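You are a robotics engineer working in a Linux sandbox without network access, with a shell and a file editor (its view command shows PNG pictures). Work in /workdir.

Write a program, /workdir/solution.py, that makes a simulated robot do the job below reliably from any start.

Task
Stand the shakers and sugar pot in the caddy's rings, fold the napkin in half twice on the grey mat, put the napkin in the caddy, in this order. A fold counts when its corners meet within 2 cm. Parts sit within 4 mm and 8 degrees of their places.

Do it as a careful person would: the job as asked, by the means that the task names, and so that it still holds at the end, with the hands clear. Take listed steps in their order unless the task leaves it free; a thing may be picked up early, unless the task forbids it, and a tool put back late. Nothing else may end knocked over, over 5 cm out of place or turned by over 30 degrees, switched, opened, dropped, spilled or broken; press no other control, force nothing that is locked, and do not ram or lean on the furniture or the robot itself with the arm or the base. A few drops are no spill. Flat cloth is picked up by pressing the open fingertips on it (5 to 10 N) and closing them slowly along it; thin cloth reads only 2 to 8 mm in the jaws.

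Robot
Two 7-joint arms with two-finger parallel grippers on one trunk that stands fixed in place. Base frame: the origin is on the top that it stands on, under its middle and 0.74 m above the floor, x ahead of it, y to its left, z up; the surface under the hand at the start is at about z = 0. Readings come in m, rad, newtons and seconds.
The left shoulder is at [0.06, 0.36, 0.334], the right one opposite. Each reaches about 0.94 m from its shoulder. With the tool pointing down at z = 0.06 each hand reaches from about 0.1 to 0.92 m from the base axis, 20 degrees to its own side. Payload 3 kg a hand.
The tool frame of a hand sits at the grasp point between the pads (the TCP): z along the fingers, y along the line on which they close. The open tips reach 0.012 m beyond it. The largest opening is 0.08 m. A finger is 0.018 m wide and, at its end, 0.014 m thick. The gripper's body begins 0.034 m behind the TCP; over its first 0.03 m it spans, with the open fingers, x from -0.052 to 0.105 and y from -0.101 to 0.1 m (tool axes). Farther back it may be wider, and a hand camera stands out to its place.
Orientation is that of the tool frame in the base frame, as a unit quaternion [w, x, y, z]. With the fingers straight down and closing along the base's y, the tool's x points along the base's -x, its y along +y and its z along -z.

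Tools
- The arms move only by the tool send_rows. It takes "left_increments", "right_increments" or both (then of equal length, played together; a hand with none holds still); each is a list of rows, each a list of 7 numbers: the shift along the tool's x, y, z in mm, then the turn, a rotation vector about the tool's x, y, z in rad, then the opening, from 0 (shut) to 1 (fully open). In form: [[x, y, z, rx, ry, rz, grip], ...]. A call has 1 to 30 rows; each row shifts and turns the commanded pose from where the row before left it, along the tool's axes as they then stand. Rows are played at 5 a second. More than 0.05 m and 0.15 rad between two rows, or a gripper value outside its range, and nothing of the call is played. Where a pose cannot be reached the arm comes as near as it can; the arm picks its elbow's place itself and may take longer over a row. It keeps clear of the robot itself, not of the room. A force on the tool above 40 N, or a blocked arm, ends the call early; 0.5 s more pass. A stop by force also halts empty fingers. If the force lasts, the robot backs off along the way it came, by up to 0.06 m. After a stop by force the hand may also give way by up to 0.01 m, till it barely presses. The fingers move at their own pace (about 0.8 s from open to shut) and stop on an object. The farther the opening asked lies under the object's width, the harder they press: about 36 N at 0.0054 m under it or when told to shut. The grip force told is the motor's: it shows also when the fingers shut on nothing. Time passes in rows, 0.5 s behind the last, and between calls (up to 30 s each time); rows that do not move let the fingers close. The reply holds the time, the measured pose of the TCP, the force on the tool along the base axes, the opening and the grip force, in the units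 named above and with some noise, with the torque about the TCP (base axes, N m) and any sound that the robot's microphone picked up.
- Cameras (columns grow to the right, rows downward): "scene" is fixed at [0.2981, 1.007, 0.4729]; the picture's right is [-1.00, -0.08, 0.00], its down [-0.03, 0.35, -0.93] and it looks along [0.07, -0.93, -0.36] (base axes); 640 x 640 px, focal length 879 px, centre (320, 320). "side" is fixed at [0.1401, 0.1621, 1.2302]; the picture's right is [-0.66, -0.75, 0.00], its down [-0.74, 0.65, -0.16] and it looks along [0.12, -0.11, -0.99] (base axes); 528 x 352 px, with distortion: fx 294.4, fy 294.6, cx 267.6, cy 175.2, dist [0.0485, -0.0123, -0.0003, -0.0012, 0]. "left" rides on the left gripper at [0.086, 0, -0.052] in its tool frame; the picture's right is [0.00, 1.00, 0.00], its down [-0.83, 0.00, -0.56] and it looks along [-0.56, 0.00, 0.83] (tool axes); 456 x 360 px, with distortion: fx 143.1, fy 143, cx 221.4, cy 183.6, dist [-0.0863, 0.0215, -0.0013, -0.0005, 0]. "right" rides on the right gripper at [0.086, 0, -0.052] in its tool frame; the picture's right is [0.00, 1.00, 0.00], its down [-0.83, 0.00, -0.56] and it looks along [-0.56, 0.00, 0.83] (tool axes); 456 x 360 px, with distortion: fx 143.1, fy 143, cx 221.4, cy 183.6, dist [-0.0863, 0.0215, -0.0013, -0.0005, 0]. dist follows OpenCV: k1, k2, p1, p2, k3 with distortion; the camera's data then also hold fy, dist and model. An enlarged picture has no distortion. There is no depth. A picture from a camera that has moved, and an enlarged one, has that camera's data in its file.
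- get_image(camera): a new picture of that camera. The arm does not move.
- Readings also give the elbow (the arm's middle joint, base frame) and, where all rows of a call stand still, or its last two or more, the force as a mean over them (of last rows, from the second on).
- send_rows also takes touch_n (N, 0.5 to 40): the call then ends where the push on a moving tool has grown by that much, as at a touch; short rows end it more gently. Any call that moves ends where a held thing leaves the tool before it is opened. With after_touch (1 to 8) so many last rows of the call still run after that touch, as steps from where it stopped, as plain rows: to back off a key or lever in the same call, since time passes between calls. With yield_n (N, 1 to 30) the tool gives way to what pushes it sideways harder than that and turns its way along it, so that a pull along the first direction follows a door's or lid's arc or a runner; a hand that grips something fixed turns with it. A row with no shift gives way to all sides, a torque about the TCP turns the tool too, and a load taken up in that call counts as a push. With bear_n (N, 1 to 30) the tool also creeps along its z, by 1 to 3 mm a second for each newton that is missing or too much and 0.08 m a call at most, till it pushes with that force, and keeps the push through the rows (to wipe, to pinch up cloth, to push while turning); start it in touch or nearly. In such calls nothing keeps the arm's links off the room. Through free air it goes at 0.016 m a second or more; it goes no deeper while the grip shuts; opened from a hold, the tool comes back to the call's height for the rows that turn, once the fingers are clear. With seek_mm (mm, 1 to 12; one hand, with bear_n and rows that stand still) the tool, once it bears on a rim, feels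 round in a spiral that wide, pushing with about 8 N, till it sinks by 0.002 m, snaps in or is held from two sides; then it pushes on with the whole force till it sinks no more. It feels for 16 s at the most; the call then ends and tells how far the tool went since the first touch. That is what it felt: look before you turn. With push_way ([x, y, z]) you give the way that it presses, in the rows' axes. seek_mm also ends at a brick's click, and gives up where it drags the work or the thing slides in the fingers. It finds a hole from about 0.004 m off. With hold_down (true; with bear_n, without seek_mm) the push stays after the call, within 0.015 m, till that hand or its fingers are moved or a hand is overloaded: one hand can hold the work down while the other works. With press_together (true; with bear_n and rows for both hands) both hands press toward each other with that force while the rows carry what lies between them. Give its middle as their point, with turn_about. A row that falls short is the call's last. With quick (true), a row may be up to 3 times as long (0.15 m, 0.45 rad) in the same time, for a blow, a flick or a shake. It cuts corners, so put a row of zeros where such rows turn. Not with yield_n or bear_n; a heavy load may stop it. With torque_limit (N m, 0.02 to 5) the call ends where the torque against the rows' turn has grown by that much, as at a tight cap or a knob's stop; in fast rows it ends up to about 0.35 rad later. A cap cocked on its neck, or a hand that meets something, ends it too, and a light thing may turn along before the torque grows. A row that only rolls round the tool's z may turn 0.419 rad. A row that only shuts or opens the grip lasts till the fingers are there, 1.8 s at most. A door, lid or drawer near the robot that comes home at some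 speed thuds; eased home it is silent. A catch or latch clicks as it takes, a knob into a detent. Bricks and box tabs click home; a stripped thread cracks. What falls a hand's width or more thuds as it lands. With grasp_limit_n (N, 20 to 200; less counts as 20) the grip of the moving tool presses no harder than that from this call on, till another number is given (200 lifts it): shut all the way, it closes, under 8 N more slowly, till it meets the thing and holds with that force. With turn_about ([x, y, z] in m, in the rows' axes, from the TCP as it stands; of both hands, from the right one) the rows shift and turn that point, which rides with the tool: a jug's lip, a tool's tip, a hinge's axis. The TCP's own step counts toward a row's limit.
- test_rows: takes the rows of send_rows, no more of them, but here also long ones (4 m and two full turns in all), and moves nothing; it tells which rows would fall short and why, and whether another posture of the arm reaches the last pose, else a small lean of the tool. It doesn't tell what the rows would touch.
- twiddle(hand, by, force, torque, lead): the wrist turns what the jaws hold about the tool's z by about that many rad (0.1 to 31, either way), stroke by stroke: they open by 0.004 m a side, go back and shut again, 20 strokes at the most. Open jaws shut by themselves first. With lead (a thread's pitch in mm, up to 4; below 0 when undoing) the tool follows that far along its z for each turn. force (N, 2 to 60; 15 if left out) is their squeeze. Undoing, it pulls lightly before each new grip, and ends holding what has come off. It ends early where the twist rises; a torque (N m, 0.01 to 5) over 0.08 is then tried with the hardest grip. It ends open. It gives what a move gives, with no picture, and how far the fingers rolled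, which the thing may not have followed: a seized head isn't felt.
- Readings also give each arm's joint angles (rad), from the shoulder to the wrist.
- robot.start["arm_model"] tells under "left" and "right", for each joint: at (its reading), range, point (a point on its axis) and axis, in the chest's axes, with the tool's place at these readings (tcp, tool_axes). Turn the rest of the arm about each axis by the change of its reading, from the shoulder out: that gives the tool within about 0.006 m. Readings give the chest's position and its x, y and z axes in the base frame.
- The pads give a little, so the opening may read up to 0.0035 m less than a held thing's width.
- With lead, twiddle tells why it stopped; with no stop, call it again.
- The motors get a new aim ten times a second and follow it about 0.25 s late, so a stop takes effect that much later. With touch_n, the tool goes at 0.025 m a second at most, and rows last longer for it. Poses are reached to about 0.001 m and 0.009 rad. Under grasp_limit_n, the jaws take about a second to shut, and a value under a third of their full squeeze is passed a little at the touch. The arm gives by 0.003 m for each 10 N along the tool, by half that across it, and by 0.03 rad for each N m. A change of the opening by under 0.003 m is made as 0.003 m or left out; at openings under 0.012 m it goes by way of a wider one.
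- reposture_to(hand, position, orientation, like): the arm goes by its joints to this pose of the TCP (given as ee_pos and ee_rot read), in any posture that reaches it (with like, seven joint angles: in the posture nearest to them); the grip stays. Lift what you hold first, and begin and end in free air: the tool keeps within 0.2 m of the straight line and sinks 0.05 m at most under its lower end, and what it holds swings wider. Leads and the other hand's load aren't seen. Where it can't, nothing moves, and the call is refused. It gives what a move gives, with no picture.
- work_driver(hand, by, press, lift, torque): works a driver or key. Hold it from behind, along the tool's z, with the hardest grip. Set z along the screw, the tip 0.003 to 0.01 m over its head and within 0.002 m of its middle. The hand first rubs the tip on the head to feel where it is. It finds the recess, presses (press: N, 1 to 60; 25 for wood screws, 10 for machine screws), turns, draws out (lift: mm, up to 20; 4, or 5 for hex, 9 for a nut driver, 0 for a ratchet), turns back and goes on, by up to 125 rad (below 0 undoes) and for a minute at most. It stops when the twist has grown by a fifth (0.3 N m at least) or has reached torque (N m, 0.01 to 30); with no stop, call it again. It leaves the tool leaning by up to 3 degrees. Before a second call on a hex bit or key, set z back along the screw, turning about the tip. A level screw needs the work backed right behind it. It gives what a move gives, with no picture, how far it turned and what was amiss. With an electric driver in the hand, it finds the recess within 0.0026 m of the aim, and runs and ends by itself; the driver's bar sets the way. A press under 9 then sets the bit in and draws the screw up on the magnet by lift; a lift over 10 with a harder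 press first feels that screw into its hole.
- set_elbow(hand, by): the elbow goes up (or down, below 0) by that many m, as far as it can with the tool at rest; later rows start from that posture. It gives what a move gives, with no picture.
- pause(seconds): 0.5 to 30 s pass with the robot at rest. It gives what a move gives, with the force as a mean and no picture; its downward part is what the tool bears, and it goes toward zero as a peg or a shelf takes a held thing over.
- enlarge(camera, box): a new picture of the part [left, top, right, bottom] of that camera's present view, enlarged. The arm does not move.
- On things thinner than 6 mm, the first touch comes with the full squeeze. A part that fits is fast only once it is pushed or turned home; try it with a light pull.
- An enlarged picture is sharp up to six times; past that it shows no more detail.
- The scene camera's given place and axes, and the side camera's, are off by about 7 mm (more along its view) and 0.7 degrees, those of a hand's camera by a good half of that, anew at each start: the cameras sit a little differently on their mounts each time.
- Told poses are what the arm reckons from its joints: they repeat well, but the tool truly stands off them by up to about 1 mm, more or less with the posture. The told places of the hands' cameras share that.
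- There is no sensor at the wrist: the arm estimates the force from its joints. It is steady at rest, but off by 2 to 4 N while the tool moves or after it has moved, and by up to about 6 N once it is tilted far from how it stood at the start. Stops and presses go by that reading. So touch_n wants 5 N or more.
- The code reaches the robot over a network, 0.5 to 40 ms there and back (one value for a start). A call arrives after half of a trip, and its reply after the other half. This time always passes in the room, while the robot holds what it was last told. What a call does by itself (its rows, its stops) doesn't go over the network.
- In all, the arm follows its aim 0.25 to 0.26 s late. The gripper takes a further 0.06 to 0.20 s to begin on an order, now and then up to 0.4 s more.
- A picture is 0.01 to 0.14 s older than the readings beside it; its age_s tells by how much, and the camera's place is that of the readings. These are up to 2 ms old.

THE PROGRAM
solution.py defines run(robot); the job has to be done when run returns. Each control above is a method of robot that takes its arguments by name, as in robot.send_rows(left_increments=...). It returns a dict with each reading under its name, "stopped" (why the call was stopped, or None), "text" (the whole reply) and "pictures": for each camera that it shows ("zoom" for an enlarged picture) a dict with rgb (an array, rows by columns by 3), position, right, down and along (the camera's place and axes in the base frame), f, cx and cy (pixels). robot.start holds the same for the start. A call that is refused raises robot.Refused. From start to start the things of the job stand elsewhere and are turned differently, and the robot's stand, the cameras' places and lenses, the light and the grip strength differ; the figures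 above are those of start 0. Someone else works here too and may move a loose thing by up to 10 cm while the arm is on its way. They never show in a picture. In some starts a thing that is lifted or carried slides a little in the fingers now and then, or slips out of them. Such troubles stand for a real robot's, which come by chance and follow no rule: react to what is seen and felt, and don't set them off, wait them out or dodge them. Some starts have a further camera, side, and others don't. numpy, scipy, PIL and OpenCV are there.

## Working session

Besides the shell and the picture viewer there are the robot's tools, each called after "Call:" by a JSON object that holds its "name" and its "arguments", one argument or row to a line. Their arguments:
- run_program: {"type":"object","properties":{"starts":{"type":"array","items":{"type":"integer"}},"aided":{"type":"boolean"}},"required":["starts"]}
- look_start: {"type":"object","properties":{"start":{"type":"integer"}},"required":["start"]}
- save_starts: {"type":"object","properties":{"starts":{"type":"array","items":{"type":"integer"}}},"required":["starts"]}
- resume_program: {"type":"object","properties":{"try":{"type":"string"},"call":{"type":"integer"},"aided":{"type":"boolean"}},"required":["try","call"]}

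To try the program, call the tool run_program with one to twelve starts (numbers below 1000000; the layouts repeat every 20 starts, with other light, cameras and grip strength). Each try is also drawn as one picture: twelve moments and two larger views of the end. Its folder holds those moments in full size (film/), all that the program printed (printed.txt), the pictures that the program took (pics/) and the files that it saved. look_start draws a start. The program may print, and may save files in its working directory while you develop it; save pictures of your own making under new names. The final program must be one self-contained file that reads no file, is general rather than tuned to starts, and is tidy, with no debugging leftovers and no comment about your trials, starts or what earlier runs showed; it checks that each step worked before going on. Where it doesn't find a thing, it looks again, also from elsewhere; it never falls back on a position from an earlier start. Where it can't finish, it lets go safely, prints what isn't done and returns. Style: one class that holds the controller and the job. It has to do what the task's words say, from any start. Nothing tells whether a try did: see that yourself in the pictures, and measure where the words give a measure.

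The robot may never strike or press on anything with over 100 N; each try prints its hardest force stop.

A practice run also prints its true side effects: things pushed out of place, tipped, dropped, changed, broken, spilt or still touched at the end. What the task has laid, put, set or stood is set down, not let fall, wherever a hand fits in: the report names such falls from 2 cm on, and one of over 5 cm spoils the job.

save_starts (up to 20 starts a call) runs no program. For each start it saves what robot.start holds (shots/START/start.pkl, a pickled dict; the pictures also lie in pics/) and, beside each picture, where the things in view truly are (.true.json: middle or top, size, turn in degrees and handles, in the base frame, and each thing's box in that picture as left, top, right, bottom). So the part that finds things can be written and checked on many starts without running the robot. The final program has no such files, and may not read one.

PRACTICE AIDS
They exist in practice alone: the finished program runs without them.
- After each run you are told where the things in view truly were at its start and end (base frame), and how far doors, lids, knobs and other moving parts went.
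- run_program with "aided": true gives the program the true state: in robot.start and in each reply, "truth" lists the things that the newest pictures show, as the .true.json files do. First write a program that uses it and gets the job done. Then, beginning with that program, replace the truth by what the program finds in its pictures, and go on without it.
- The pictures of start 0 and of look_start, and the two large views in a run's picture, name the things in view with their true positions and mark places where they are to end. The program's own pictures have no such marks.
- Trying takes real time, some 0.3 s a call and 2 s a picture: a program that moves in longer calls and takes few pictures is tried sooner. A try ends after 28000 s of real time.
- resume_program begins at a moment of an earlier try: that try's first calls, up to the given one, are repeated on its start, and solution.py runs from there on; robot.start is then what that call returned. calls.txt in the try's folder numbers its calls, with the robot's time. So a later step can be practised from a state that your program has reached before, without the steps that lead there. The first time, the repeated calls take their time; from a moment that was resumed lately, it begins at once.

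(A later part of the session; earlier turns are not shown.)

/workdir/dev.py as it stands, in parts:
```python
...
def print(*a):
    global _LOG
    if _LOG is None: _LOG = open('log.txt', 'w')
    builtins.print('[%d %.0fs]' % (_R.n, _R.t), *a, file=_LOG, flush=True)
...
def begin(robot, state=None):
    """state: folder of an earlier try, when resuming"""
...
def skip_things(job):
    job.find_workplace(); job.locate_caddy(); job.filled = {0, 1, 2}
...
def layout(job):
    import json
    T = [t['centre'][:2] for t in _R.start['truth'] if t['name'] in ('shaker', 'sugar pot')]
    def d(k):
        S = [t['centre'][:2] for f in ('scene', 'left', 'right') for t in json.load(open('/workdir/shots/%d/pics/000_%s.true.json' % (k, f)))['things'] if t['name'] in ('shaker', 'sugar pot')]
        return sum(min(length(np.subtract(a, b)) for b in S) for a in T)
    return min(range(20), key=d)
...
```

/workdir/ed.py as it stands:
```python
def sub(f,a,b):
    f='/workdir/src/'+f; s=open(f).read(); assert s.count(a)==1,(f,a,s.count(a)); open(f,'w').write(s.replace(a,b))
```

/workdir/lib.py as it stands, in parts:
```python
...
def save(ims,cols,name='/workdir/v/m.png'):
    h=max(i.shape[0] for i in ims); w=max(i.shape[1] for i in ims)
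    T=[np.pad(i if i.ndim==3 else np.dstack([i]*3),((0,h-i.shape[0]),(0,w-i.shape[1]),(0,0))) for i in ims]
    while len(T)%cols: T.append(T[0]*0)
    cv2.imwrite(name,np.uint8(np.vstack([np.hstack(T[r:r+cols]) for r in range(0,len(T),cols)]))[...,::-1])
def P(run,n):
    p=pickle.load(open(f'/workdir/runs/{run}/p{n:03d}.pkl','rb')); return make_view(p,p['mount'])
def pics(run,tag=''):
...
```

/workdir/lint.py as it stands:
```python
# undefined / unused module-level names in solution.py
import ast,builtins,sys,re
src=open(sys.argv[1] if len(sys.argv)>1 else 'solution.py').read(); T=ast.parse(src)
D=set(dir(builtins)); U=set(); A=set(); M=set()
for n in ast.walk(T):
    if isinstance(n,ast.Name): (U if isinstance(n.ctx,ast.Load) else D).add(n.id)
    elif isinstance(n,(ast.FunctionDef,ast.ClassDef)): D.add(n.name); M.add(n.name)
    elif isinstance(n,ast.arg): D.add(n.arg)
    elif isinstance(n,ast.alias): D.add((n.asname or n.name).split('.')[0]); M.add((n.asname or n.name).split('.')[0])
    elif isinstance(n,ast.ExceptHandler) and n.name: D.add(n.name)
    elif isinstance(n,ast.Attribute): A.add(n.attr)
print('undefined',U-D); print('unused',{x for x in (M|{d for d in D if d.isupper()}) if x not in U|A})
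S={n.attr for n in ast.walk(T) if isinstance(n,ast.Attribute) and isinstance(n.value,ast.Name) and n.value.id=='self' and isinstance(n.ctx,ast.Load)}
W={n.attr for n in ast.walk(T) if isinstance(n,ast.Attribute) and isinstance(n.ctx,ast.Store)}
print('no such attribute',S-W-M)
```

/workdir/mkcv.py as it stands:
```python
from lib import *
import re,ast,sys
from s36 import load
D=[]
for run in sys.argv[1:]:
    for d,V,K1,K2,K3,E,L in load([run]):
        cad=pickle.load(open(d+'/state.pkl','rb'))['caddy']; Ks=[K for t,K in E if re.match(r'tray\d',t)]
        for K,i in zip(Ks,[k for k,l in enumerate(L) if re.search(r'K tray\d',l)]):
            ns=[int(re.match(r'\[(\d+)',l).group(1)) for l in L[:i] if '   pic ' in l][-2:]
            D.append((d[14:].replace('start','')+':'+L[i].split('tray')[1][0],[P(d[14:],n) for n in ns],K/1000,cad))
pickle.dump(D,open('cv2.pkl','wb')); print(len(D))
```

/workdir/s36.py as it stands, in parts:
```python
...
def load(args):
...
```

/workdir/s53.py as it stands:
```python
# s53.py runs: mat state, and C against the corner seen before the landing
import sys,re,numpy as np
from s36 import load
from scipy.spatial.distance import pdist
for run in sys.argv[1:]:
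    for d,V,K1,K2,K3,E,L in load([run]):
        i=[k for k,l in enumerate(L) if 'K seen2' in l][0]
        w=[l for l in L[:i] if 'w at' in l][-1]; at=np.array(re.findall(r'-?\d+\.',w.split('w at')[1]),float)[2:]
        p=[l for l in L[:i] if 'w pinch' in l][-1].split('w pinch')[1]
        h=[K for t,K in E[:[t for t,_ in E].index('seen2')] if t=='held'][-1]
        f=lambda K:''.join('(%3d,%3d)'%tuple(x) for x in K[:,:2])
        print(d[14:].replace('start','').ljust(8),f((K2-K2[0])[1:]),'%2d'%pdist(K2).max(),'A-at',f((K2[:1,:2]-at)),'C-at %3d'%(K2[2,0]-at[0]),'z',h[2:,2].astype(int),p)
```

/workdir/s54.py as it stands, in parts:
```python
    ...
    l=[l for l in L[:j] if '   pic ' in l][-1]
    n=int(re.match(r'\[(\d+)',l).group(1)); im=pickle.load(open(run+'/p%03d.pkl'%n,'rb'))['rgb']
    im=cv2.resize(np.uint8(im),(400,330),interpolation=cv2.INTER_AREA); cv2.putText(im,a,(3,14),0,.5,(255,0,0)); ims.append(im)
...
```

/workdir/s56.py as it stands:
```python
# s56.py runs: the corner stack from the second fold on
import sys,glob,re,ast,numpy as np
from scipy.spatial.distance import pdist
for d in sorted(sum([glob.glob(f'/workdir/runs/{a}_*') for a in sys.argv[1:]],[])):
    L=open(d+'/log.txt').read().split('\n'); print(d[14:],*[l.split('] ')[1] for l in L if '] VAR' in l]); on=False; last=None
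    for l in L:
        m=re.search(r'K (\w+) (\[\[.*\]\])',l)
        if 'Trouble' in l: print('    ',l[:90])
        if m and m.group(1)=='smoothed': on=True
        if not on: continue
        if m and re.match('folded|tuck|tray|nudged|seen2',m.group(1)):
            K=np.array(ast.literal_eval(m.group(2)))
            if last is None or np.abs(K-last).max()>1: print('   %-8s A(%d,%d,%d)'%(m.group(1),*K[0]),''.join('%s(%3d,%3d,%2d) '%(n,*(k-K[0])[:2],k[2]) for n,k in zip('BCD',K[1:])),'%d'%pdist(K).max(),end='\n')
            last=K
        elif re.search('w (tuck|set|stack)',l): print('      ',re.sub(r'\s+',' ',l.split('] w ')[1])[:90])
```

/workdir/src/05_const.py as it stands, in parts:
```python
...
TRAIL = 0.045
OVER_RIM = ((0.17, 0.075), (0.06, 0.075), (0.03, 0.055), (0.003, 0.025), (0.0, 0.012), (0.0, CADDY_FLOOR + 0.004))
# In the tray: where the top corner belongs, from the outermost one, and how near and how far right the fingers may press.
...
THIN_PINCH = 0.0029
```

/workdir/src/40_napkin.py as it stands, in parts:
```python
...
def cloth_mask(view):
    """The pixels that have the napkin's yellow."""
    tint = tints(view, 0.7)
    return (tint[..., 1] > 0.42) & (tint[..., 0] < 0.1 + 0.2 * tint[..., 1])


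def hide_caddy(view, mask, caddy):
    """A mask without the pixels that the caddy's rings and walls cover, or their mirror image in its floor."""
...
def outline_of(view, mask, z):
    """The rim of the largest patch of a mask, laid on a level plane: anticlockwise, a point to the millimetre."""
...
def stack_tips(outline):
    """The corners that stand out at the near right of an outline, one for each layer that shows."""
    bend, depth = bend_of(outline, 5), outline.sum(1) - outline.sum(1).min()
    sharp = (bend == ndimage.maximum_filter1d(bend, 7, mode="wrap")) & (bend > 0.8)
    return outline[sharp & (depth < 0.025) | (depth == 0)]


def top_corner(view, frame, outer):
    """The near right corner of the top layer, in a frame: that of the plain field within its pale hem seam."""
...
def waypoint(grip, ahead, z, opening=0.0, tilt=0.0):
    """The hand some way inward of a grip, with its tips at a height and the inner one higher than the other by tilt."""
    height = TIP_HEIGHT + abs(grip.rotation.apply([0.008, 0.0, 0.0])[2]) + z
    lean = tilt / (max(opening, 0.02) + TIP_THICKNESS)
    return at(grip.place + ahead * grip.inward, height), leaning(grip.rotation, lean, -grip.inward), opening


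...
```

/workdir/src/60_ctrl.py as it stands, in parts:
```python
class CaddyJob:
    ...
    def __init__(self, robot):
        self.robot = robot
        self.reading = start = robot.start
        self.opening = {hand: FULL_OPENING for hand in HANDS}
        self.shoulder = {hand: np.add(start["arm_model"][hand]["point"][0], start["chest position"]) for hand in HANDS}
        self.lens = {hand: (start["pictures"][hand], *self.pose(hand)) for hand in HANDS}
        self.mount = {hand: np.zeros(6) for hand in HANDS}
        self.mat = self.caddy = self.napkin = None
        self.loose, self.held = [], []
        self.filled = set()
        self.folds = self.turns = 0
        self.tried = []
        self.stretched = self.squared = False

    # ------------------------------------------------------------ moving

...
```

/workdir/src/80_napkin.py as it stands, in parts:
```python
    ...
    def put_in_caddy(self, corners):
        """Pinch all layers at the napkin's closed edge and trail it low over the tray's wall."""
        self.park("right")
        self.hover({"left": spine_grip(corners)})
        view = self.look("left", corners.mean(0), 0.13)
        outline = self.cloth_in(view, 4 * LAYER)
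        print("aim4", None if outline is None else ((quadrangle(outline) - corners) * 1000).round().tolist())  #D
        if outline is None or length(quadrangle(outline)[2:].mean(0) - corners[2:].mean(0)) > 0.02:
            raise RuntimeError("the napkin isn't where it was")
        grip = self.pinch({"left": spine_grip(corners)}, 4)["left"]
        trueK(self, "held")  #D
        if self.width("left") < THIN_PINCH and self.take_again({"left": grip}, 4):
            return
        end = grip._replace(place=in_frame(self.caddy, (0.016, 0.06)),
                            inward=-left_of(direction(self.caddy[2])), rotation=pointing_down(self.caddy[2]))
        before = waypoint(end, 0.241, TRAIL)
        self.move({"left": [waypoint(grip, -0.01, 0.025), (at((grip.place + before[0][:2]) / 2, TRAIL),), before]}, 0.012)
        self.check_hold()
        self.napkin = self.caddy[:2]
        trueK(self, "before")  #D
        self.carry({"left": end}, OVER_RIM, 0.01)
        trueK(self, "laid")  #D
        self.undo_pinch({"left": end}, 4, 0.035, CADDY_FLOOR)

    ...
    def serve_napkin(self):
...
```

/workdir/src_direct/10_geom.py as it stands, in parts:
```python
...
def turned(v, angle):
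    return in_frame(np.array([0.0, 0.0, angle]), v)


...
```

```bash
cd /workdir; python3 - <<'E'
from ed import sub
sub('80_napkin.py','waypoint(end, 0.241, TRAIL)','waypoint(end, 0.25, TRAIL)')
sub('05_const.py','OVER_RIM = ((0.17, 0.075), (0.06, 0.075)','OVER_RIM = ((0.18, 0.075), (0.06, 0.075)')
sub('60_ctrl.py','        self.stretched = self.squared = False\n','        self.stretched = self.squared = False\n        self.retaken = set()\n')
E
cat > e.py <<'E'
FORCE = False
@guarded
def run(robot):
    global FORCE, THIN_PINCH
    job = begin(robot); V = layout(job) % 2 if layout(job) != 13 else 0
    print('VAR', V)
    if V: FORCE, THIN_PINCH = True, 1.0
    skip_things(job); job.serve_napkin()
E
sh mk.sh; python3 lint.py | tail -3
cat > det9.py <<'E'
from lib import *
D=pickle.load(open('cv2.pkl','rb')); E=[]
def tf(p,cad): return turned(p-cad[:2],-cad[2])
for n,V,K,cad in D:
    T=stack_tips(tf(outline_of(V[0],hide_caddy(V[0],cloth_mask(V[0]),cad),0.008),cad)); t=top_corner(V[0],cad,T.min(0))
    if t is None: print(n,None); continue
    e=(t-tf(K[3,:2],cad))*1000; E.append(e)
    if np.abs(e).max()>5: print(n,e)
print(np.median(E,0),np.percentile(np.abs(E),90,axis=0))
E
python3 det9.py
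```

```text
undefined set()
unused {'between', 'time', '__getattr__', 'do', 'resumed', '__init__', 'both', 'snap', 'variant'}
no such attribute set()
149_77:0 [ 1.88 -5.16]
150_91:3 [-44.83  -7.84]
152_159:2 [-45.69  -9.88]
152_159:3 [-50.24  -8.2 ]
[-0.14  0.08] [3.24 3.2 ]
```

Call:
{"name": "run_program", "arguments": {
  "starts": [162,163,164,165,166,167,168,169,171,173,193,313],
  "aided": true
}}

```text
start 162: the program ran to its end; ended at 279 s after 133 calls; force stops 0; side effects: none; picture: runs/153_start162/film.png
truly, at the start (base frame, m): shaker middle [0.093, 0.122, 0.037], turned 121.0 degrees; shaker middle [0.362, 0.236, 0.037], turned 91.0 degrees; sugar pot middle [0.284, 0.255, 0.037], turned 125.0 degrees; napkin middle [0.276, 0.108, 0.014], its own corners [[0.219, 0.187, 0.001], [0.19, 0.031, 0.001], [0.351, 0.022, 0.001], [0.353, 0.205, 0.001]], 30% lying open; grey mat top [0.4, -0.285, 0.0], turned 90.0 degrees; caddy top [0.575, 0.125, 0.005], turned 90.0 degrees; caddy middle [0.544, 0.125, 0.013], turned 90.0 degrees
truly, at the end (base frame, m): shaker middle [0.093, 0.122, 0.037], turned 121.0 degrees; shaker middle [0.362, 0.236, 0.037], turned 91.0 degrees; sugar pot middle [0.284, 0.255, 0.037], turned 125.0 degrees; napkin middle [0.568, 0.146, 0.012], its own corners [[0.493, 0.061, 0.006], [0.495, 0.075, 0.007], [0.481, 0.061, 0.006], [0.487, 0.069, 0.011]], 25% lying open; grey mat top [0.4, -0.285, 0.0], turned 90.0 degrees; caddy top [0.575, 0.125, 0.005], turned 90.0 degrees; caddy middle [0.544, 0.125, 0.013], turned 90.0 degrees

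start 163: the program ran to its end; ended at 369 s after 174 calls; force stops 0; side effects: none; picture: runs/153_start163/film.png
truly, at the start (base frame, m): shaker middle [0.132, 0.166, 0.037], turned 78.0 degrees; shaker middle [0.346, 0.255, 0.037], turned 122.0 degrees; sugar pot middle [0.369, 0.358, 0.037], turned 122.0 degrees; napkin middle [0.276, 0.108, 0.014], its own corners [[0.219, 0.187, 0.001], [0.19, 0.031, 0.001], [0.351, 0.022, 0.001], [0.353, 0.205, 0.001]], 30% lying open; grey mat top [0.4, -0.285, 0.0], turned 90.0 degrees; caddy top [0.575, 0.125, 0.005], turned 90.0 degrees; caddy middle [0.544, 0.125, 0.013], turned 90.0 degrees
truly, at the end (base frame, m): shaker middle [0.132, 0.166, 0.037], turned 78.0 degrees; shaker middle [0.346, 0.255, 0.037], turned 122.0 degrees; sugar pot middle [0.369, 0.358, 0.037], turned 122.0 degrees; napkin middle [0.58, 0.127, 0.011], its own corners [[0.514, 0.031, 0.008], [0.517, 0.036, 0.008], [0.504, 0.037, 0.013], [0.513, 0.04, 0.018]], 26% lying open; grey mat top [0.4, -0.285, 0.0], turned 90.0 degrees; caddy top [0.575, 0.125, 0.005], turned 90.0 degrees; caddy middle [0.544, 0.125, 0.013], turned 90.0 degrees

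start 164: the program ran to its end; ended at 275 s after 132 calls; force stops 0; side effects: none; picture: runs/153_start164/film.png
truly, at the start (base frame, m): shaker middle [0.144, 0.21, 0.037], turned 123.0 degrees; shaker middle [0.272, 0.238, 0.037], turned 83.0 degrees; sugar pot middle [0.324, 0.335, 0.037], turned 128.0 degrees; napkin middle [0.276, 0.108, 0.014], its own corners [[0.219, 0.187, 0.001], [0.19, 0.031, 0.001], [0.351, 0.022, 0.001], [0.353, 0.205, 0.001]], 30% lying open; grey mat top [0.4, -0.285, 0.0], turned 90.0 degrees; caddy top [0.575, 0.125, 0.005], turned 90.0 degrees; caddy middle [0.544, 0.125, 0.013], turned 90.0 degrees
truly, at the end (base frame, m): shaker middle [0.144, 0.21, 0.037], turned 123.0 degrees; shaker middle [0.272, 0.238, 0.037], turned 83.0 degrees; sugar pot middle [0.324, 0.335, 0.037], turned 128.0 degrees; napkin middle [0.575, 0.142, 0.011], its own corners [[0.507, 0.048, 0.01], [0.512, 0.057, 0.008], [0.496, 0.052, 0.012], [0.505, 0.055, 0.015]], 24% lying open; grey mat top [0.4, -0.285, 0.0], turned 90.0 degrees; caddy top [0.575, 0.125, 0.005], turned 90.0 degrees; caddy middle [0.544, 0.125, 0.013], turned 90.0 degrees

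start 165: the program ran to its end; ended at 338 s after 161 calls; force stops 0; side effects: none; picture: runs/153_start165/film.png
truly, at the start (base frame, m): shaker middle [0.239, 0.242, 0.037], turned 112.0 degrees; shaker middle [0.349, 0.246, 0.037], turned 105.0 degrees; sugar pot middle [0.331, 0.344, 0.037], turned 70.0 degrees; napkin middle [0.276, 0.108, 0.014], its own corners [[0.219, 0.187, 0.001], [0.19, 0.031, 0.001], [0.351, 0.022, 0.001], [0.353, 0.205, 0.001]], 30% lying open; grey mat top [0.4, -0.285, 0.0], turned 90.0 degrees; caddy top [0.575, 0.125, 0.005], turned 90.0 degrees; caddy middle [0.544, 0.125, 0.013], turned 90.0 degrees
truly, at the end (base frame, m): shaker middle [0.239, 0.242, 0.037], turned 112.0 degrees; shaker middle [0.349, 0.246, 0.037], turned 105.0 degrees; sugar pot middle [0.331, 0.344, 0.037], turned 70.0 degrees; napkin middle [0.576, 0.141, 0.011], its own corners [[0.518, 0.045, 0.006], [0.514, 0.066, 0.007], [0.492, 0.05, 0.006], [0.5, 0.053, 0.013]], 25% lying open; grey mat top [0.4, -0.285, 0.0], turned 90.0 degrees; caddy top [0.575, 0.125, 0.005], turned 90.0 degrees; caddy middle [0.544, 0.125, 0.013], turned 90.0 degrees

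start 166: the program ran to its end; ended at 278 s after 133 calls; force stops 0; side effects: none; picture: runs/153_start166/film.png
truly, at the start (base frame, m): shaker middle [0.125, 0.162, 0.037], turned 93.0 degrees; shaker middle [0.314, 0.233, 0.037], turned 103.0 degrees; sugar pot middle [0.402, 0.348, 0.037], turned 111.0 degrees; napkin middle [0.276, 0.108, 0.014], its own corners [[0.219, 0.187, 0.001], [0.19, 0.031, 0.001], [0.351, 0.022, 0.001], [0.353, 0.205, 0.001]], 30% lying open; grey mat top [0.4, -0.285, 0.0], turned 90.0 degrees; caddy top [0.575, 0.125, 0.005], turned 90.0 degrees; caddy middle [0.544, 0.125, 0.013], turned 90.0 degrees
truly, at the end (base frame, m): shaker middle [0.125, 0.162, 0.037], turned 93.0 degrees; shaker middle [0.314, 0.233, 0.037], turned 103.0 degrees; sugar pot middle [0.402, 0.348, 0.037], turned 111.0 degrees; napkin middle [0.579, 0.133, 0.012], its own corners [[0.512, 0.036, 0.006], [0.511, 0.053, 0.007], [0.505, 0.041, 0.009], [0.516, 0.042, 0.011]], 24% lying open; grey mat top [0.4, -0.285, 0.0], turned 90.0 degrees; caddy top [0.575, 0.125, 0.005], turned 90.0 degrees; caddy middle [0.544, 0.125, 0.013], turned 90.0 degrees

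start 167: the program ran to its end; ended at 353 s after 164 calls; force stops 0; side effects: none; picture: runs/153_start167/film.png
truly, at the start (base frame, m): shaker middle [0.125, 0.198, 0.037], turned 65.0 degrees; shaker middle [0.417, 0.291, 0.037], turned 123.0 degrees; sugar pot middle [0.284, 0.267, 0.037], turned 100.0 degrees; napkin middle [0.276, 0.108, 0.014], its own corners [[0.219, 0.187, 0.001], [0.19, 0.031, 0.001], [0.351, 0.022, 0.001], [0.353, 0.205, 0.001]], 30% lying open; grey mat top [0.4, -0.285, 0.0], turned 90.0 degrees; caddy top [0.575, 0.125, 0.005], turned 90.0 degrees; caddy middle [0.544, 0.125, 0.013], turned 90.0 degrees
truly, at the end (base frame, m): shaker middle [0.125, 0.198, 0.037], turned 65.0 degrees; shaker middle [0.417, 0.291, 0.037], turned 123.0 degrees; sugar pot middle [0.284, 0.267, 0.037], turned 100.0 degrees; napkin middle [0.569, 0.147, 0.012], its own corners [[0.493, 0.068, 0.006], [0.503, 0.073, 0.007], [0.484, 0.058, 0.015], [0.495, 0.064, 0.009]], 24% lying open; grey mat top [0.4, -0.285, 0.0], turned 90.0 degrees; caddy top [0.575, 0.125, 0.005], turned 90.0 degrees; caddy middle [0.544, 0.125, 0.013], turned 90.0 degrees

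start 168: the program ran to its end; ended at 285 s after 133 calls; force stops 0; side effects: none; picture: runs/153_start168/film.png
truly, at the start (base frame, m): shaker middle [0.129, 0.158, 0.037], turned 82.0 degrees; shaker middle [0.294, 0.255, 0.037], turned 126.0 degrees; sugar pot middle [0.411, 0.356, 0.037], turned 107.0 degrees; napkin middle [0.276, 0.108, 0.014], its own corners [[0.219, 0.187, 0.001], [0.19, 0.031, 0.001], [0.351, 0.022, 0.001], [0.353, 0.205, 0.001]], 30% lying open; grey mat top [0.4, -0.285, 0.0], turned 90.0 degrees; caddy top [0.575, 0.125, 0.005], turned 90.0 degrees; caddy middle [0.544, 0.125, 0.013], turned 90.0 degrees
truly, at the end (base frame, m): shaker middle [0.129, 0.158, 0.037], turned 82.0 degrees; shaker middle [0.294, 0.255, 0.037], turned 126.0 degrees; sugar pot middle [0.411, 0.356, 0.037], turned 107.0 degrees; napkin middle [0.582, 0.142, 0.012], its own corners [[0.523, 0.046, 0.006], [0.528, 0.062, 0.007], [0.506, 0.045, 0.007], [0.514, 0.051, 0.012]], 26% lying open; grey mat top [0.4, -0.285, 0.0], turned 90.0 degrees; caddy top [0.575, 0.125, 0.005], turned 90.0 degrees; caddy middle [0.544, 0.125, 0.013], turned 90.0 degrees

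start 169: the program ran to its end; ended at 378 s after 177 calls; force stops 0; side effects: none; picture: runs/153_start169/film.png
truly, at the start (base frame, m): shaker middle [0.17, 0.244, 0.037], turned 77.0 degrees; shaker middle [0.234, 0.257, 0.037], turned 87.0 degrees; sugar pot middle [0.266, 0.326, 0.037], turned 115.0 degrees; napkin middle [0.276, 0.108, 0.014], its own corners [[0.219, 0.187, 0.001], [0.19, 0.031, 0.001], [0.351, 0.022, 0.001], [0.353, 0.205, 0.001]], 30% lying open; grey mat top [0.4, -0.285, 0.0], turned 90.0 degrees; caddy top [0.575, 0.125, 0.005], turned 90.0 degrees; caddy middle [0.544, 0.125, 0.013], turned 90.0 degrees
truly, at the end (base frame, m): shaker middle [0.17, 0.244, 0.037], turned 77.0 degrees; shaker middle [0.234, 0.257, 0.037], turned 87.0 degrees; sugar pot middle [0.266, 0.326, 0.037], turned 115.0 degrees; napkin middle [0.583, 0.132, 0.011], its own corners [[0.536, 0.024, 0.013], [0.531, 0.039, 0.007], [0.518, 0.037, 0.011], [0.531, 0.031, 0.017]], 26% lying open; grey mat top [0.4, -0.285, 0.0], turned 90.0 degrees; caddy top [0.575, 0.125, 0.005], turned 90.0 degrees; caddy middle [0.544, 0.125, 0.013], turned 90.0 degrees

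start 171: the program ran to its end; ended at 375 s after 177 calls; force stops 0; side effects: none; picture: runs/153_start171/film.png
truly, at the start (base frame, m): shaker middle [0.244, 0.311, 0.037], turned 69.0 degrees; shaker middle [0.312, 0.247, 0.037], turned 105.0 degrees; sugar pot middle [0.322, 0.332, 0.037], turned 118.0 degrees; napkin middle [0.276, 0.108, 0.014], its own corners [[0.219, 0.187, 0.001], [0.19, 0.031, 0.001], [0.351, 0.022, 0.001], [0.353, 0.205, 0.001]], 30% lying open; grey mat top [0.4, -0.285, 0.0], turned 90.0 degrees; caddy top [0.575, 0.125, 0.005], turned 90.0 degrees; caddy middle [0.544, 0.125, 0.013], turned 90.0 degrees
truly, at the end (base frame, m): shaker middle [0.244, 0.311, 0.037], turned 69.0 degrees; shaker middle [0.312, 0.247, 0.037], turned 105.0 degrees; sugar pot middle [0.322, 0.332, 0.037], turned 118.0 degrees; napkin middle [0.575, 0.122, 0.011], its own corners [[0.519, 0.02, 0.013], [0.516, 0.034, 0.007], [0.497, 0.035, 0.009], [0.508, 0.028, 0.019]], 26% lying open; grey mat top [0.4, -0.285, 0.0], turned 90.0 degrees; caddy top [0.575, 0.125, 0.005], turned 90.0 degrees; caddy middle [0.544, 0.125, 0.013], turned 90.0 degrees

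start 173: the program ran to its end; ended at 251 s after 126 calls; force stops 0; side effects: none; picture: runs/153_start173/film.png
truly, at the start (base frame, m): shaker middle [0.132, 0.218, 0.037], turned 95.0 degrees; shaker middle [0.311, 0.205, 0.037], turned 75.0 degrees; sugar pot middle [0.24, 0.234, 0.037], turned 127.0 degrees; napkin middle [0.226, 0.058, 0.014], its own corners [[0.169, 0.137, 0.001], [0.14, -0.019, 0.001], [0.301, -0.028, 0.001], [0.303, 0.155, 0.001]], 30% lying open; grey mat top [0.35, -0.335, 0.0], turned 90.0 degrees; caddy top [0.525, 0.075, 0.005], turned 90.0 degrees; caddy middle [0.494, 0.075, 0.013], turned 90.0 degrees
truly, at the end (base frame, m): shaker middle [0.132, 0.218, 0.037], turned 95.0 degrees; shaker middle [0.311, 0.205, 0.037], turned 75.0 degrees; sugar pot middle [0.24, 0.234, 0.037], turned 127.0 degrees; napkin middle [0.524, 0.094, 0.011], its own corners [[0.458, 0.005, 0.006], [0.459, 0.023, 0.007], [0.432, 0.01, 0.006], [0.44, 0.019, 0.014]], 27% lying open; grey mat top [0.35, -0.335, 0.0], turned 90.0 degrees; caddy top [0.525, 0.075, 0.005], turned 90.0 degrees; caddy middle [0.494, 0.075, 0.013], turned 90.0 degrees

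start 193: the program ran to its end; ended at 354 s after 167 calls; force stops 0; side effects: none; picture: runs/153_start193/film.png
truly, at the start (base frame, m): shaker middle [0.132, 0.218, 0.037], turned 95.0 degrees; shaker middle [0.311, 0.205, 0.037], turned 75.0 degrees; sugar pot middle [0.24, 0.234, 0.037], turned 127.0 degrees; napkin middle [0.226, 0.058, 0.014], its own corners [[0.169, 0.137, 0.001], [0.14, -0.019, 0.001], [0.301, -0.028, 0.001], [0.303, 0.155, 0.001]], 30% lying open; grey mat top [0.35, -0.335, 0.0], turned 90.0 degrees; caddy top [0.525, 0.075, 0.005], turned 90.0 degrees; caddy middle [0.494, 0.075, 0.013], turned 90.0 degrees
truly, at the end (base frame, m): shaker middle [0.132, 0.218, 0.037], turned 95.0 degrees; shaker middle [0.311, 0.205, 0.037], turned 75.0 degrees; sugar pot middle [0.24, 0.234, 0.037], turned 127.0 degrees; napkin middle [0.534, 0.088, 0.011], its own corners [[0.476, -0.021, 0.01], [0.465, 0.014, 0.006], [0.469, -0.006, 0.013], [0.48, -0.014, 0.009]], 26% lying open; grey mat top [0.35, -0.335, 0.0], turned 90.0 degrees; caddy top [0.525, 0.075, 0.005], turned 90.0 degrees; caddy middle [0.494, 0.075, 0.013], turned 90.0 degrees

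start 313: the program ran to its end; ended at 710 s after 301 calls; force stops 0; side effects: none; picture: runs/153_start313/film.png
truly, at the start (base frame, m): shaker middle [0.132, 0.218, 0.037], turned 95.0 degrees; shaker middle [0.311, 0.205, 0.037], turned 75.0 degrees; sugar pot middle [0.24, 0.234, 0.037], turned 127.0 degrees; napkin middle [0.226, 0.058, 0.014], its own corners [[0.169, 0.137, 0.001], [0.14, -0.019, 0.001], [0.301, -0.028, 0.001], [0.303, 0.155, 0.001]], 30% lying open; grey mat top [0.35, -0.335, 0.0], turned 90.0 degrees; caddy top [0.525, 0.075, 0.005], turned 90.0 degrees; caddy middle [0.494, 0.075, 0.013], turned 90.0 degrees
truly, at the end (base frame, m): shaker middle [0.132, 0.218, 0.037], turned 95.0 degrees; shaker middle [0.311, 0.205, 0.037], turned 75.0 degrees; sugar pot middle [0.24, 0.234, 0.037], turned 127.0 degrees; napkin middle [0.418, -0.286, 0.005], its own corners [[0.241, -0.183, 0.012], [0.283, -0.395, 0.003], [0.581, -0.349, 0.012], [0.558, -0.179, 0.002]], 65% lying open; grey mat top [0.35, -0.335, 0.0], turned 90.0 degrees; caddy top [0.525, 0.075, 0.005], turned 90.0 degrees; caddy middle [0.494, 0.075, 0.013], turned 90.0 degrees; folded purple t-shirt middle [0.491, -0.744, 0.052], turned -90.0 degrees; folded purple t-shirt middle [0.497, -0.75, 0.031], turned -89.0 degrees; folded purple t-shirt middle [0.5, -0.746, 0.01], turned -91.0 degrees
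EXC RuntimeError: the napkin isn't folded and in the caddy
```

```bash
cd /workdir; sed -i "s/re.match('folded|tuck|tray|nudged|seen2'/re.match('folded|undone|tray|nudged|seen2'/" s56.py; python3 s56.py 153 | grep -v "stack" | cut -c1-100 | head -100; python3 s53.py 153; grep -h "w pinch \[0.00[0-9]*\]$" runs/153_*/log.txt | sed 's/.*pinch//' | tr '\n' ' '
```

```text
153_start162 VAR 0
   seen2    A(408,-295,1) B(  4,  8, 2) C( -8, -4, 1) D(  9, -8, 3)  17
   seen2    A(493,61,6) B(  2, 14, 7) C(-12,  0, 7) D(  5, -3,10)  19
       set [-10. 10.]
   tray1    A(493,61,6) B(  2, 14, 7) C(-12,  0, 6) D( -6,  8,11)  19
153_start163 VAR 1
   seen2    A(420,-287,1) B(  3,  6, 2) C( -6, 11, 9) D(  9,  9,13)  17
   undone   A(424,-300,2) B(  4,  6, 2) C( -5, 10, 9) D( 15, 10,13)  21
   seen2    A(514,33,13) B(  1,  9, 9) C( -9, 12,15) D( 20, 20,17)  30
       set [-19. -16.]
   tray1    A(514,31,9) B( -5,  7, 8) C(-19,  8,12) D(  1,  9,19)  21
       set far
   tray2    A(514,31,9) B( -4,  7, 8) C(-19,  9,11) D( 10,  8,18)  29
       set far
   tray3    A(514,31,8) B(  3,  5, 8) C(-10,  6,12) D( 21,  6,18)  31
       set [-19. 1.]
   tray4    A(514,31,8) B(  3,  5, 8) C(-10,  6,13) D( -1,  9,18)  13
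153_start164 VAR 0
   seen2    A(425,-306,1) B(  4,  5, 2) C( -6, -4,11) D(  5, -3,12)  16
   seen2    A(507,48,10) B(  5,  9, 8) C(-11,  4,12) D(  3,  5,14)  17
       set [-6. 1.]
   tray1    A(507,48,10) B(  5,  9, 8) C(-11,  4,12) D( -2,  7,15)  17
153_start165 VAR 1
   seen2    A(441,-324,1) B(  3,  7, 2) C(-20, -2, 1) D( -4, -5, 8)  24
   undone   A(443,-325,1) B(  2,  7, 2) C(-20, -3, 1) D( -4, -6, 8)  24
   seen2    A(518,45,6) B( -6, 21, 6) C(-30,  7, 9) D(-15,  5,11)  30
       set far
   tray1    A(518,45,6) B( -5, 21, 6) C(-30,  7, 9) D( -5,  3,12)  30
       set far
   tray2    A(518,45,6) B( -3, 21, 6) C(-26,  5, 8) D(  7,  2,12)  33
       set [-23. 3.]
   tray3    A(518,45,6) B( -4, 21, 7) C(-26,  5, 6) D(-18,  8,13)  27
153_start166 VAR 0
   seen2    A(420,-298,1) B(  3,  7, 2) C( -1, -4, 5) D(  9, -2, 4)  12
   seen2    A(512,36,6) B( -1, 17, 7) C( -5,  4, 9) D( 11,  4, 9)  17
       set [-7. 2.]
   tray1    A(512,36,6) B( -1, 17, 7) C( -7,  5, 9) D(  4,  6,11)  17
153_start167 VAR 1
   seen2    A(412,-289,1) B(  6,  6, 2) C(-18, -6, 8) D(  0, -6, 2)  27
   undone   A(422,-301,1) B(  7,  6, 2) C(-14, -8, 9) D( 10, -7, 2)  26
   seen2    A(493,67,6) B(  5,  9, 7) C(-16, -5,15) D( 10,-11, 6)  28
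       set far
   tray1    A(493,67,6) B( 10,  6, 7) C( -9, -8,15) D( 21,-13, 6)  31
       set far
   tray2    A(493,68,6) B( 11,  5, 7) C( -8,-10,15) D( 33,-18, 6)  42
       set [-33. 16.]
   tray3    A(493,68,6) B( 10,  5, 7) C( -8,-10,15) D(  9, -8, 8)  24
       set [-10. 6.]
   tray4    A(493,68,6) B( 10,  5, 7) C( -9,-10,15) D(  2, -4, 9)  25
153_start168 VAR 0
   seen2    A(418,-305,1) B(  4,  6, 2) C(-23, -1, 4) D( -2, -4, 6)  27
   seen2    A(523,46,6) B( -1, 19, 7) C(-27,  3, 7) D( -7,  6,13)  30
       set far
   tray1    A(523,46,6) B(  1, 18, 7) C(-23,  1, 7) D(  5,  2,13)  29
       set far
   tray2    A(523,46,6) B(  6, 16, 7) C(-17, -1, 7) D( 17, -2,11)  34
       set [-24. 5.]
   tray3    A(523,46,6) B(  5, 16, 7) C(-17, -1, 7) D( -9,  5,12)  27
153_start169 VAR 1
   seen2    A(419,-284,1) B(  3,  7, 2) C( -3,  9,10) D(  9, 11,14)  19
   undone   A(426,-294,1) B(  3,  7, 2) C( -4,  9,10) D( 11, 14,14)  22
   seen2    A(535,25,16) B( -3, 20, 7) C(-15, 26,13) D(  7, 37,19)  37
       set [-13. -41.]
   tray1    A(535,25,15) B( -4, 15, 7) C(-17, 16,14) D(  1, 16,21)  23
       set [ -8. -16.]
   tray2    A(536,24,13) B( -5, 15, 7) C(-19, 14,12) D( -5,  7,18)  23
       set far
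   tray3    A(536,23,11) B( -5, 16, 7) C(-19, 15,13) D(  8,  8,19)  28
       set far
   tray4    A(536,23,10) B( -5, 16, 7) C(-17, 14,13) D( 22,  4,18)  40
       set [-27. -2.]
   tray5    A(536,24,13) B( -5, 15, 7) C(-18, 13,11) D( -5,  7,17)  22
153_start171 VAR 1
   seen2    A(418,-297,4) B(  4,  6, 4) C( -9, 12,10) D(  5, 14,15)  18
   undone   A(421,-303,4) B(  4,  5, 4) C( -9, 12,11) D( 11, 16,14)  21
   seen2    A(519,21,15) B( -1, 14, 7) C(-18, 19,13) D(  8, 21,15)  26
       set [-17. -23.]
   tray1    A(518,20,13) B(  0, 14, 7) C(-22, 16,11) D( -5,  6,19)  27
       set far
   tray2    A(519,19,11) B( -1, 15, 7) C(-22, 17,10) D(  6,  6,19)  31
       set far
   tray3    A(519,19,10) B( -1, 14, 7) C(-16, 15,13) D( 18,  3,17)  36
       set [-23. -0.]
   tray4    A(519,20,13) B( -3, 14, 7) C(-22, 15,10) D( -8,  8,19)  26
       set [-5. -4.]
   tray5    A(519,20,13) B( -3, 14, 7) C(-22, 15, 9) D(-11,  8,19)  26
153_start173 VAR 0
     [68 131s] Trouble: an arm fell short of its aim
   seen2    A(389,-292,1) B(  2, 10, 2) C(-27, -1, 1) D(-18, 16, 2)  31
   seen2    A(458,5,6) B(  2, 18, 7) C(-25,  4, 6) D(-11,  9,16)  30
       set [-10. 5.]
   tray1    A(458,5,6) B(  1, 18, 7) C(-26,  5, 6) D(-18, 14,14)  29
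153_start193 VAR 0
   seen2    A(395,-289,1) B(  0, 25, 3) C(  2,  3, 7) D( 11,  0, 3)  27
     [110 229s] Trouble: the napkin isn't where it was
   undone   A(408,-301,2) B( -3, 26, 4) C(  4,  5, 9) D( 17,  2, 3)  31
     [132 274s] Trouble: the napkin isn't where it was
   seen2    A(476,-19,15) B( -9, 33, 7) C( -3, 17, 8) D( 25, 19, 8)  36
       set [-16. -13.]
   tray1    A(476,-20,13) B(-11, 34, 7) C( -6, 15,14) D(  9, 10,12)  36
153_162  (  4,  8)( -8, -4)(  9, -8) 17 A-at ( -7,  0) C-at -15 z [29 21]  [0.0088, 0.0032]
153_163  (  9,  9)(  9,  9)(  3,  6) 17 A-at (  1, -7) C-at  10 z [12  9]  [0.0085, 0.004]
153_164  (  4,  5)( -6, -4)(  5, -3) 16 A-at (  5,-11) C-at  -1 z [22 17]  [0.0087, 0.0031]
153_165  ( -4, -5)( -4, -5)(  3,  7) 15 A-at (  6, -9) C-at   2 z [18  8]  [0.0033, 0.0033]
153_166  (  3,  7)( -1, -4)(  9, -2) 12 A-at (  1, -4) C-at   0 z [18 15]  [0.0096, 0.0037]
153_167  (-18, -6)(-18, -6)(  6,  6) 27 A-at ( -1, -2) C-at -19 z [27 10]  [0.0046, 0.0024]
153_168  (  4,  6)(-23, -1)( -2, -4) 27 A-at (  4, -4) C-at -19 z [25 22]  [0.0097, 0.0029]
153_169  (  9, 11)(  9, 11)(  3,  7) 19 A-at (  2, -7) C-at  11 z [14  9]  [0.0041, 0.0044]
153_171  (  5, 14)(  5, 14)(  4,  6) 18 A-at (  1,-11) C-at   6 z [12  9]  [0.0027, 0.0034]
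153_173  (  2, 10)(-27, -1)(-18, 16) 31 A-at ( -1, -7) C-at -28 z [17 14]  [0.0026, 0.0041]
153_193  (  0, 25)(  2,  3)( 11,  0) 27 A-at ( -1, -8) C-at   1 z [26 21]  [0.0086, 0.0039]
 [0.0036]  [0.0029]  [0.0042]  [0.0042]  [0.003]  [0.0043]  [0.003]  [0.0035]  [0.0038]  [0.0032]  [0.0025]  [0.0032]  [0.0027]  [0.0031]  [0.0033]  [0.0026]  [0.0026] 
```

```bash
cd /workdir; for s in 313 193 173; do echo $s; grep "K seen[01]\|\] open\|Trouble\|K mid" runs/153_start$s/log.txt | sed 's/np.float64//g; s/ open 0.* top.*//' | cut -c1-150 | sed -n '5,18p'; done
```

```text
313
[36 69s] K seen0 [[218, -144, 1], [270, -481, 1], [522, -448, 1], [547, -134, 1]]
[36 69s] open 0.87 False False [([270, -480], (0.91)), ([562, -441], (0.74)), ([547, -137], (0.6)), ([219, -144], (0.79))]
[46 90s] K laid [[255, -350, 5], [266, -85, 1], [603, -77, 1], [599, -351, 5]]
[53 111s] K seen0 [[262, -400, 15], [265, -88, 1], [602, -76, 1], [597, -389, 14]]
[53 111s] open 0.95 False False [([597, -392], (0.81)), ([600, -78], (0.8)), ([266, -88], (0.83)), ([261, -403], 0.0)]
[63 132s] K laid [[244, -98, 1], [256, -350, 4], [597, -350, 4], [582, -96, 1]]
[70 153s] K seen0 [[243, -100, 1], [259, -384, 13], [591, -330, 2], [582, -97, 1]]
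[70 153s] open 0.84 False False [([260, -390], (0.86)), ([594, -360], (0.66)), ([584, -88], (0.49)), ([243, -86], (0.77))]
[80 174s] K laid [[250, -350, 3], [278, -145, 1], [615, -155, 1], [591, -356, 4]]
[87 195s] K seen0 [[257, -395, 2], [280, -147, 1], [617, -163, 1], [578, -392, 2]]
[87 195s] open 0.81 False False [([256, -410], (0.21)), ([591, -424], (0.81)), ([617, -150], (0.78)), ([276, -132], (0.68))]
[97 216s] K laid [[255, -178, 11], [267, -338, 2], [603, -350, 4], [580, -172, 1]]
[104 236s] K seen0 [[251, -179, 11], [273, -385, 4], [601, -380, 6], [578, -171, 1]]
[104 236s] open 0.76 False False [([269, -412], (0.68)), ([594, -398], (0.25)), ([599, -145], (0.62)), ([244, -153], (0.7))]
193
[36 69s] K seen0 [[216, -151, 3], [269, -488, 1], [523, -454, 1], [543, -134, 1]]
[36 69s] open 0.87 False False [([269, -487], (0.78)), ([564, -446], (0.66)), ([544, -138], (0.82)), ([216, -153], (0.73))]
[46 90s] K laid [[255, -349, 4], [268, -88, 1], [603, -80, 1], [599, -350, 4]]
[53 111s] K seen0 [[262, -411, 12], [266, -90, 1], [602, -80, 1], [596, -392, 14]]
[53 111s] open 0.93 True True [([266, -413], (0.74)), ([594, -394], (0.89)), ([599, -82], (0.77)), ([267, -92], (0.79))]
[58 116s] K aimed [[262, -411, 12], [266, -90, 1], [602, -80, 1], [596, -392, 14]]
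[61 122s] K held [[262, -411, 12], [278, -108, 12], [591, -95, 12], [596, -392, 14]]
[64 126s] K mid [[212, -270, 12], [235, -76, 107], [552, -80, 106], [548, -257, 14]]
[67 130s] K laid [[211, -294, 12], [221, -233, 5], [536, -220, 5], [545, -254, 14]]
[81 169s] K seen1 [[215, -297, 12], [215, -277, 8], [544, -259, 11], [545, -261, 11]]
[85 174s] K aimed [[215, -297, 12], [215, -277, 8], [544, -259, 11], [545, -261, 11]]
[88 180s] K held [[215, -298, 11], [215, -277, 8], [522, -258, 26], [528, -254, 21]]
[90 184s] K mid [[392, -287, 11], [394, -267, 8], [548, -261, 123], [554, -260, 120]]
[93 189s] K laid [[391, -290, 7], [391, -267, 3], [433, -284, 21], [441, -280, 19]]
173
[36 69s] K seen0 [[223, -150, 1], [275, -488, 1], [529, -452, 1], [551, -139, 1]]
[36 69s] open 0.87 False False [([275, -486], (0.81)), ([568, -444], (0.85)), ([551, -141], (0.69)), ([223, -151], (0.81))]
[46 90s] K laid [[254, -350, 4], [271, -81, 1], [605, -77, 1], [596, -350, 4]]
[53 111s] K seen0 [[260, -404, 13], [271, -81, 1], [606, -76, 1], [596, -394, 11]]
[53 111s] open 0.95 True True [([259, -407], (0.86)), ([595, -396], (0.77)), ([602, -78], (0.8)), ([270, -83], (0.76))]
[58 116s] K aimed [[260, -404, 13], [271, -81, 1], [606, -76, 1], [596, -394, 11]]
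[61 122s] K held [[260, -404, 13], [282, -99, 11], [596, -93, 12], [596, -395, 11]]
[64 125s] K mid [[218, -277, 13], [237, -75, 107], [554, -80, 105], [553, -263, 12]]
[67 130s] K laid [[216, -302, 13], [225, -249, 8], [535, -221, 4], [543, -257, 20]]
[68 131s] Trouble: an arm fell short of its aim
[74 145s] K seen1 [[216, -302, 13], [220, -297, 11], [549, -271, 17], [549, -265, 11]]
[78 150s] K aimed [[216, -302, 13], [220, -297, 11], [549, -271, 17], [549, -265, 11]]
[81 156s] K held [[219, -302, 13], [223, -297, 11], [531, -262, 17], [531, -250, 14]]
[83 161s] K mid [[390, -287, 13], [394, -282, 11], [552, -270, 116], [558, -253, 119]]
```

```bash
cd /workdir; for s in 162 164 166 168 173; do grep "K before\|K laid\|K seen2" runs/153_start$s/log.txt | awk '/K before/{f=1} f' | head -3 | sed 's/ open.*//' ; done | cut -c1-110; cat > s58.py <<'E'
from lib import *
import re
ims=[]
for a in sys.argv[1:]:
    run='/workdir/runs/'+a.replace('_','_start'); L=open(run+'/log.txt').read().split('\n')
    j=[k for k,l in enumerate(L) if 'K seen1' in l][0]; j=[k for k in range(j,len(L)) if 'K held' in L[k]][0]
    l=[l for l in L[:j] if '   pic ' in l][-1]
    n=int(re.match(r'\[(\d+)',l).group(1)); im=pickle.load(open(run+'/p%03d.pkl'%n,'rb'))['rgb']
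    im=cv2.resize(np.uint8(im),(400,330),interpolation=cv2.INTER_AREA); K=eval(L[j].split('K held')[1].split(' open')[0]); cv2.putText(im,a+' z %d %d'%(K[2][2],K[3][2]),(3,14),0,.5,(255,0,0)); ims.append(im)
v=P('153_start313',53); ims.append(cv2.resize(np.uint8(v['rgb']),(400,330),interpolation=cv2.INTER_AREA))
save(ims,4)
E
python3 s58.py 153_162 153_168 153_193 153_164 153_166 153_163 153_165
```

```text
[115 238s] K before [[480, -152, 1], [485, -144, 2], [471, -155, 1], [490, -163, 3]]
[118 246s] K laid [[493, 61, 6], [496, 75, 7], [481, 61, 7], [498, 58, 10]]
[125 260s] K seen2 [[493, 61, 6], [495, 75, 7], [481, 61, 7], [498, 58, 10]]
[114 234s] K before [[485, -162, 1], [490, -159, 2], [479, -165, 10], [493, -169, 11]]
[117 242s] K laid [[507, 48, 10], [512, 57, 8], [498, 52, 12], [512, 53, 14]]
[124 257s] K seen2 [[507, 48, 10], [512, 57, 8], [496, 52, 12], [510, 53, 14]]
[115 237s] K before [[487, -171, 1], [491, -163, 2], [485, -175, 6], [500, -177, 4]]
[118 245s] K laid [[513, 35, 7], [512, 53, 7], [507, 40, 10], [524, 40, 10]]
[125 260s] K seen2 [[512, 36, 6], [511, 53, 7], [507, 40, 9], [523, 40, 9]]
[107 217s] K before [[501, -167, 1], [506, -161, 2], [478, -166, 5], [500, -173, 7]]
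[110 224s] K laid [[523, 45, 6], [522, 63, 7], [497, 47, 8], [517, 51, 13]]
[117 239s] K seen2 [[523, 46, 6], [522, 65, 7], [496, 49, 7], [516, 52, 13]]
[108 210s] K before [[448, -211, 1], [451, -200, 2], [421, -207, 1], [433, -196, 2]]
[111 218s] K laid [[458, 4, 6], [460, 22, 7], [433, 8, 6], [448, 12, 15]]
[118 232s] K seen2 [[458, 5, 6], [460, 23, 7], [433, 9, 6], [447, 14, 16]]
```

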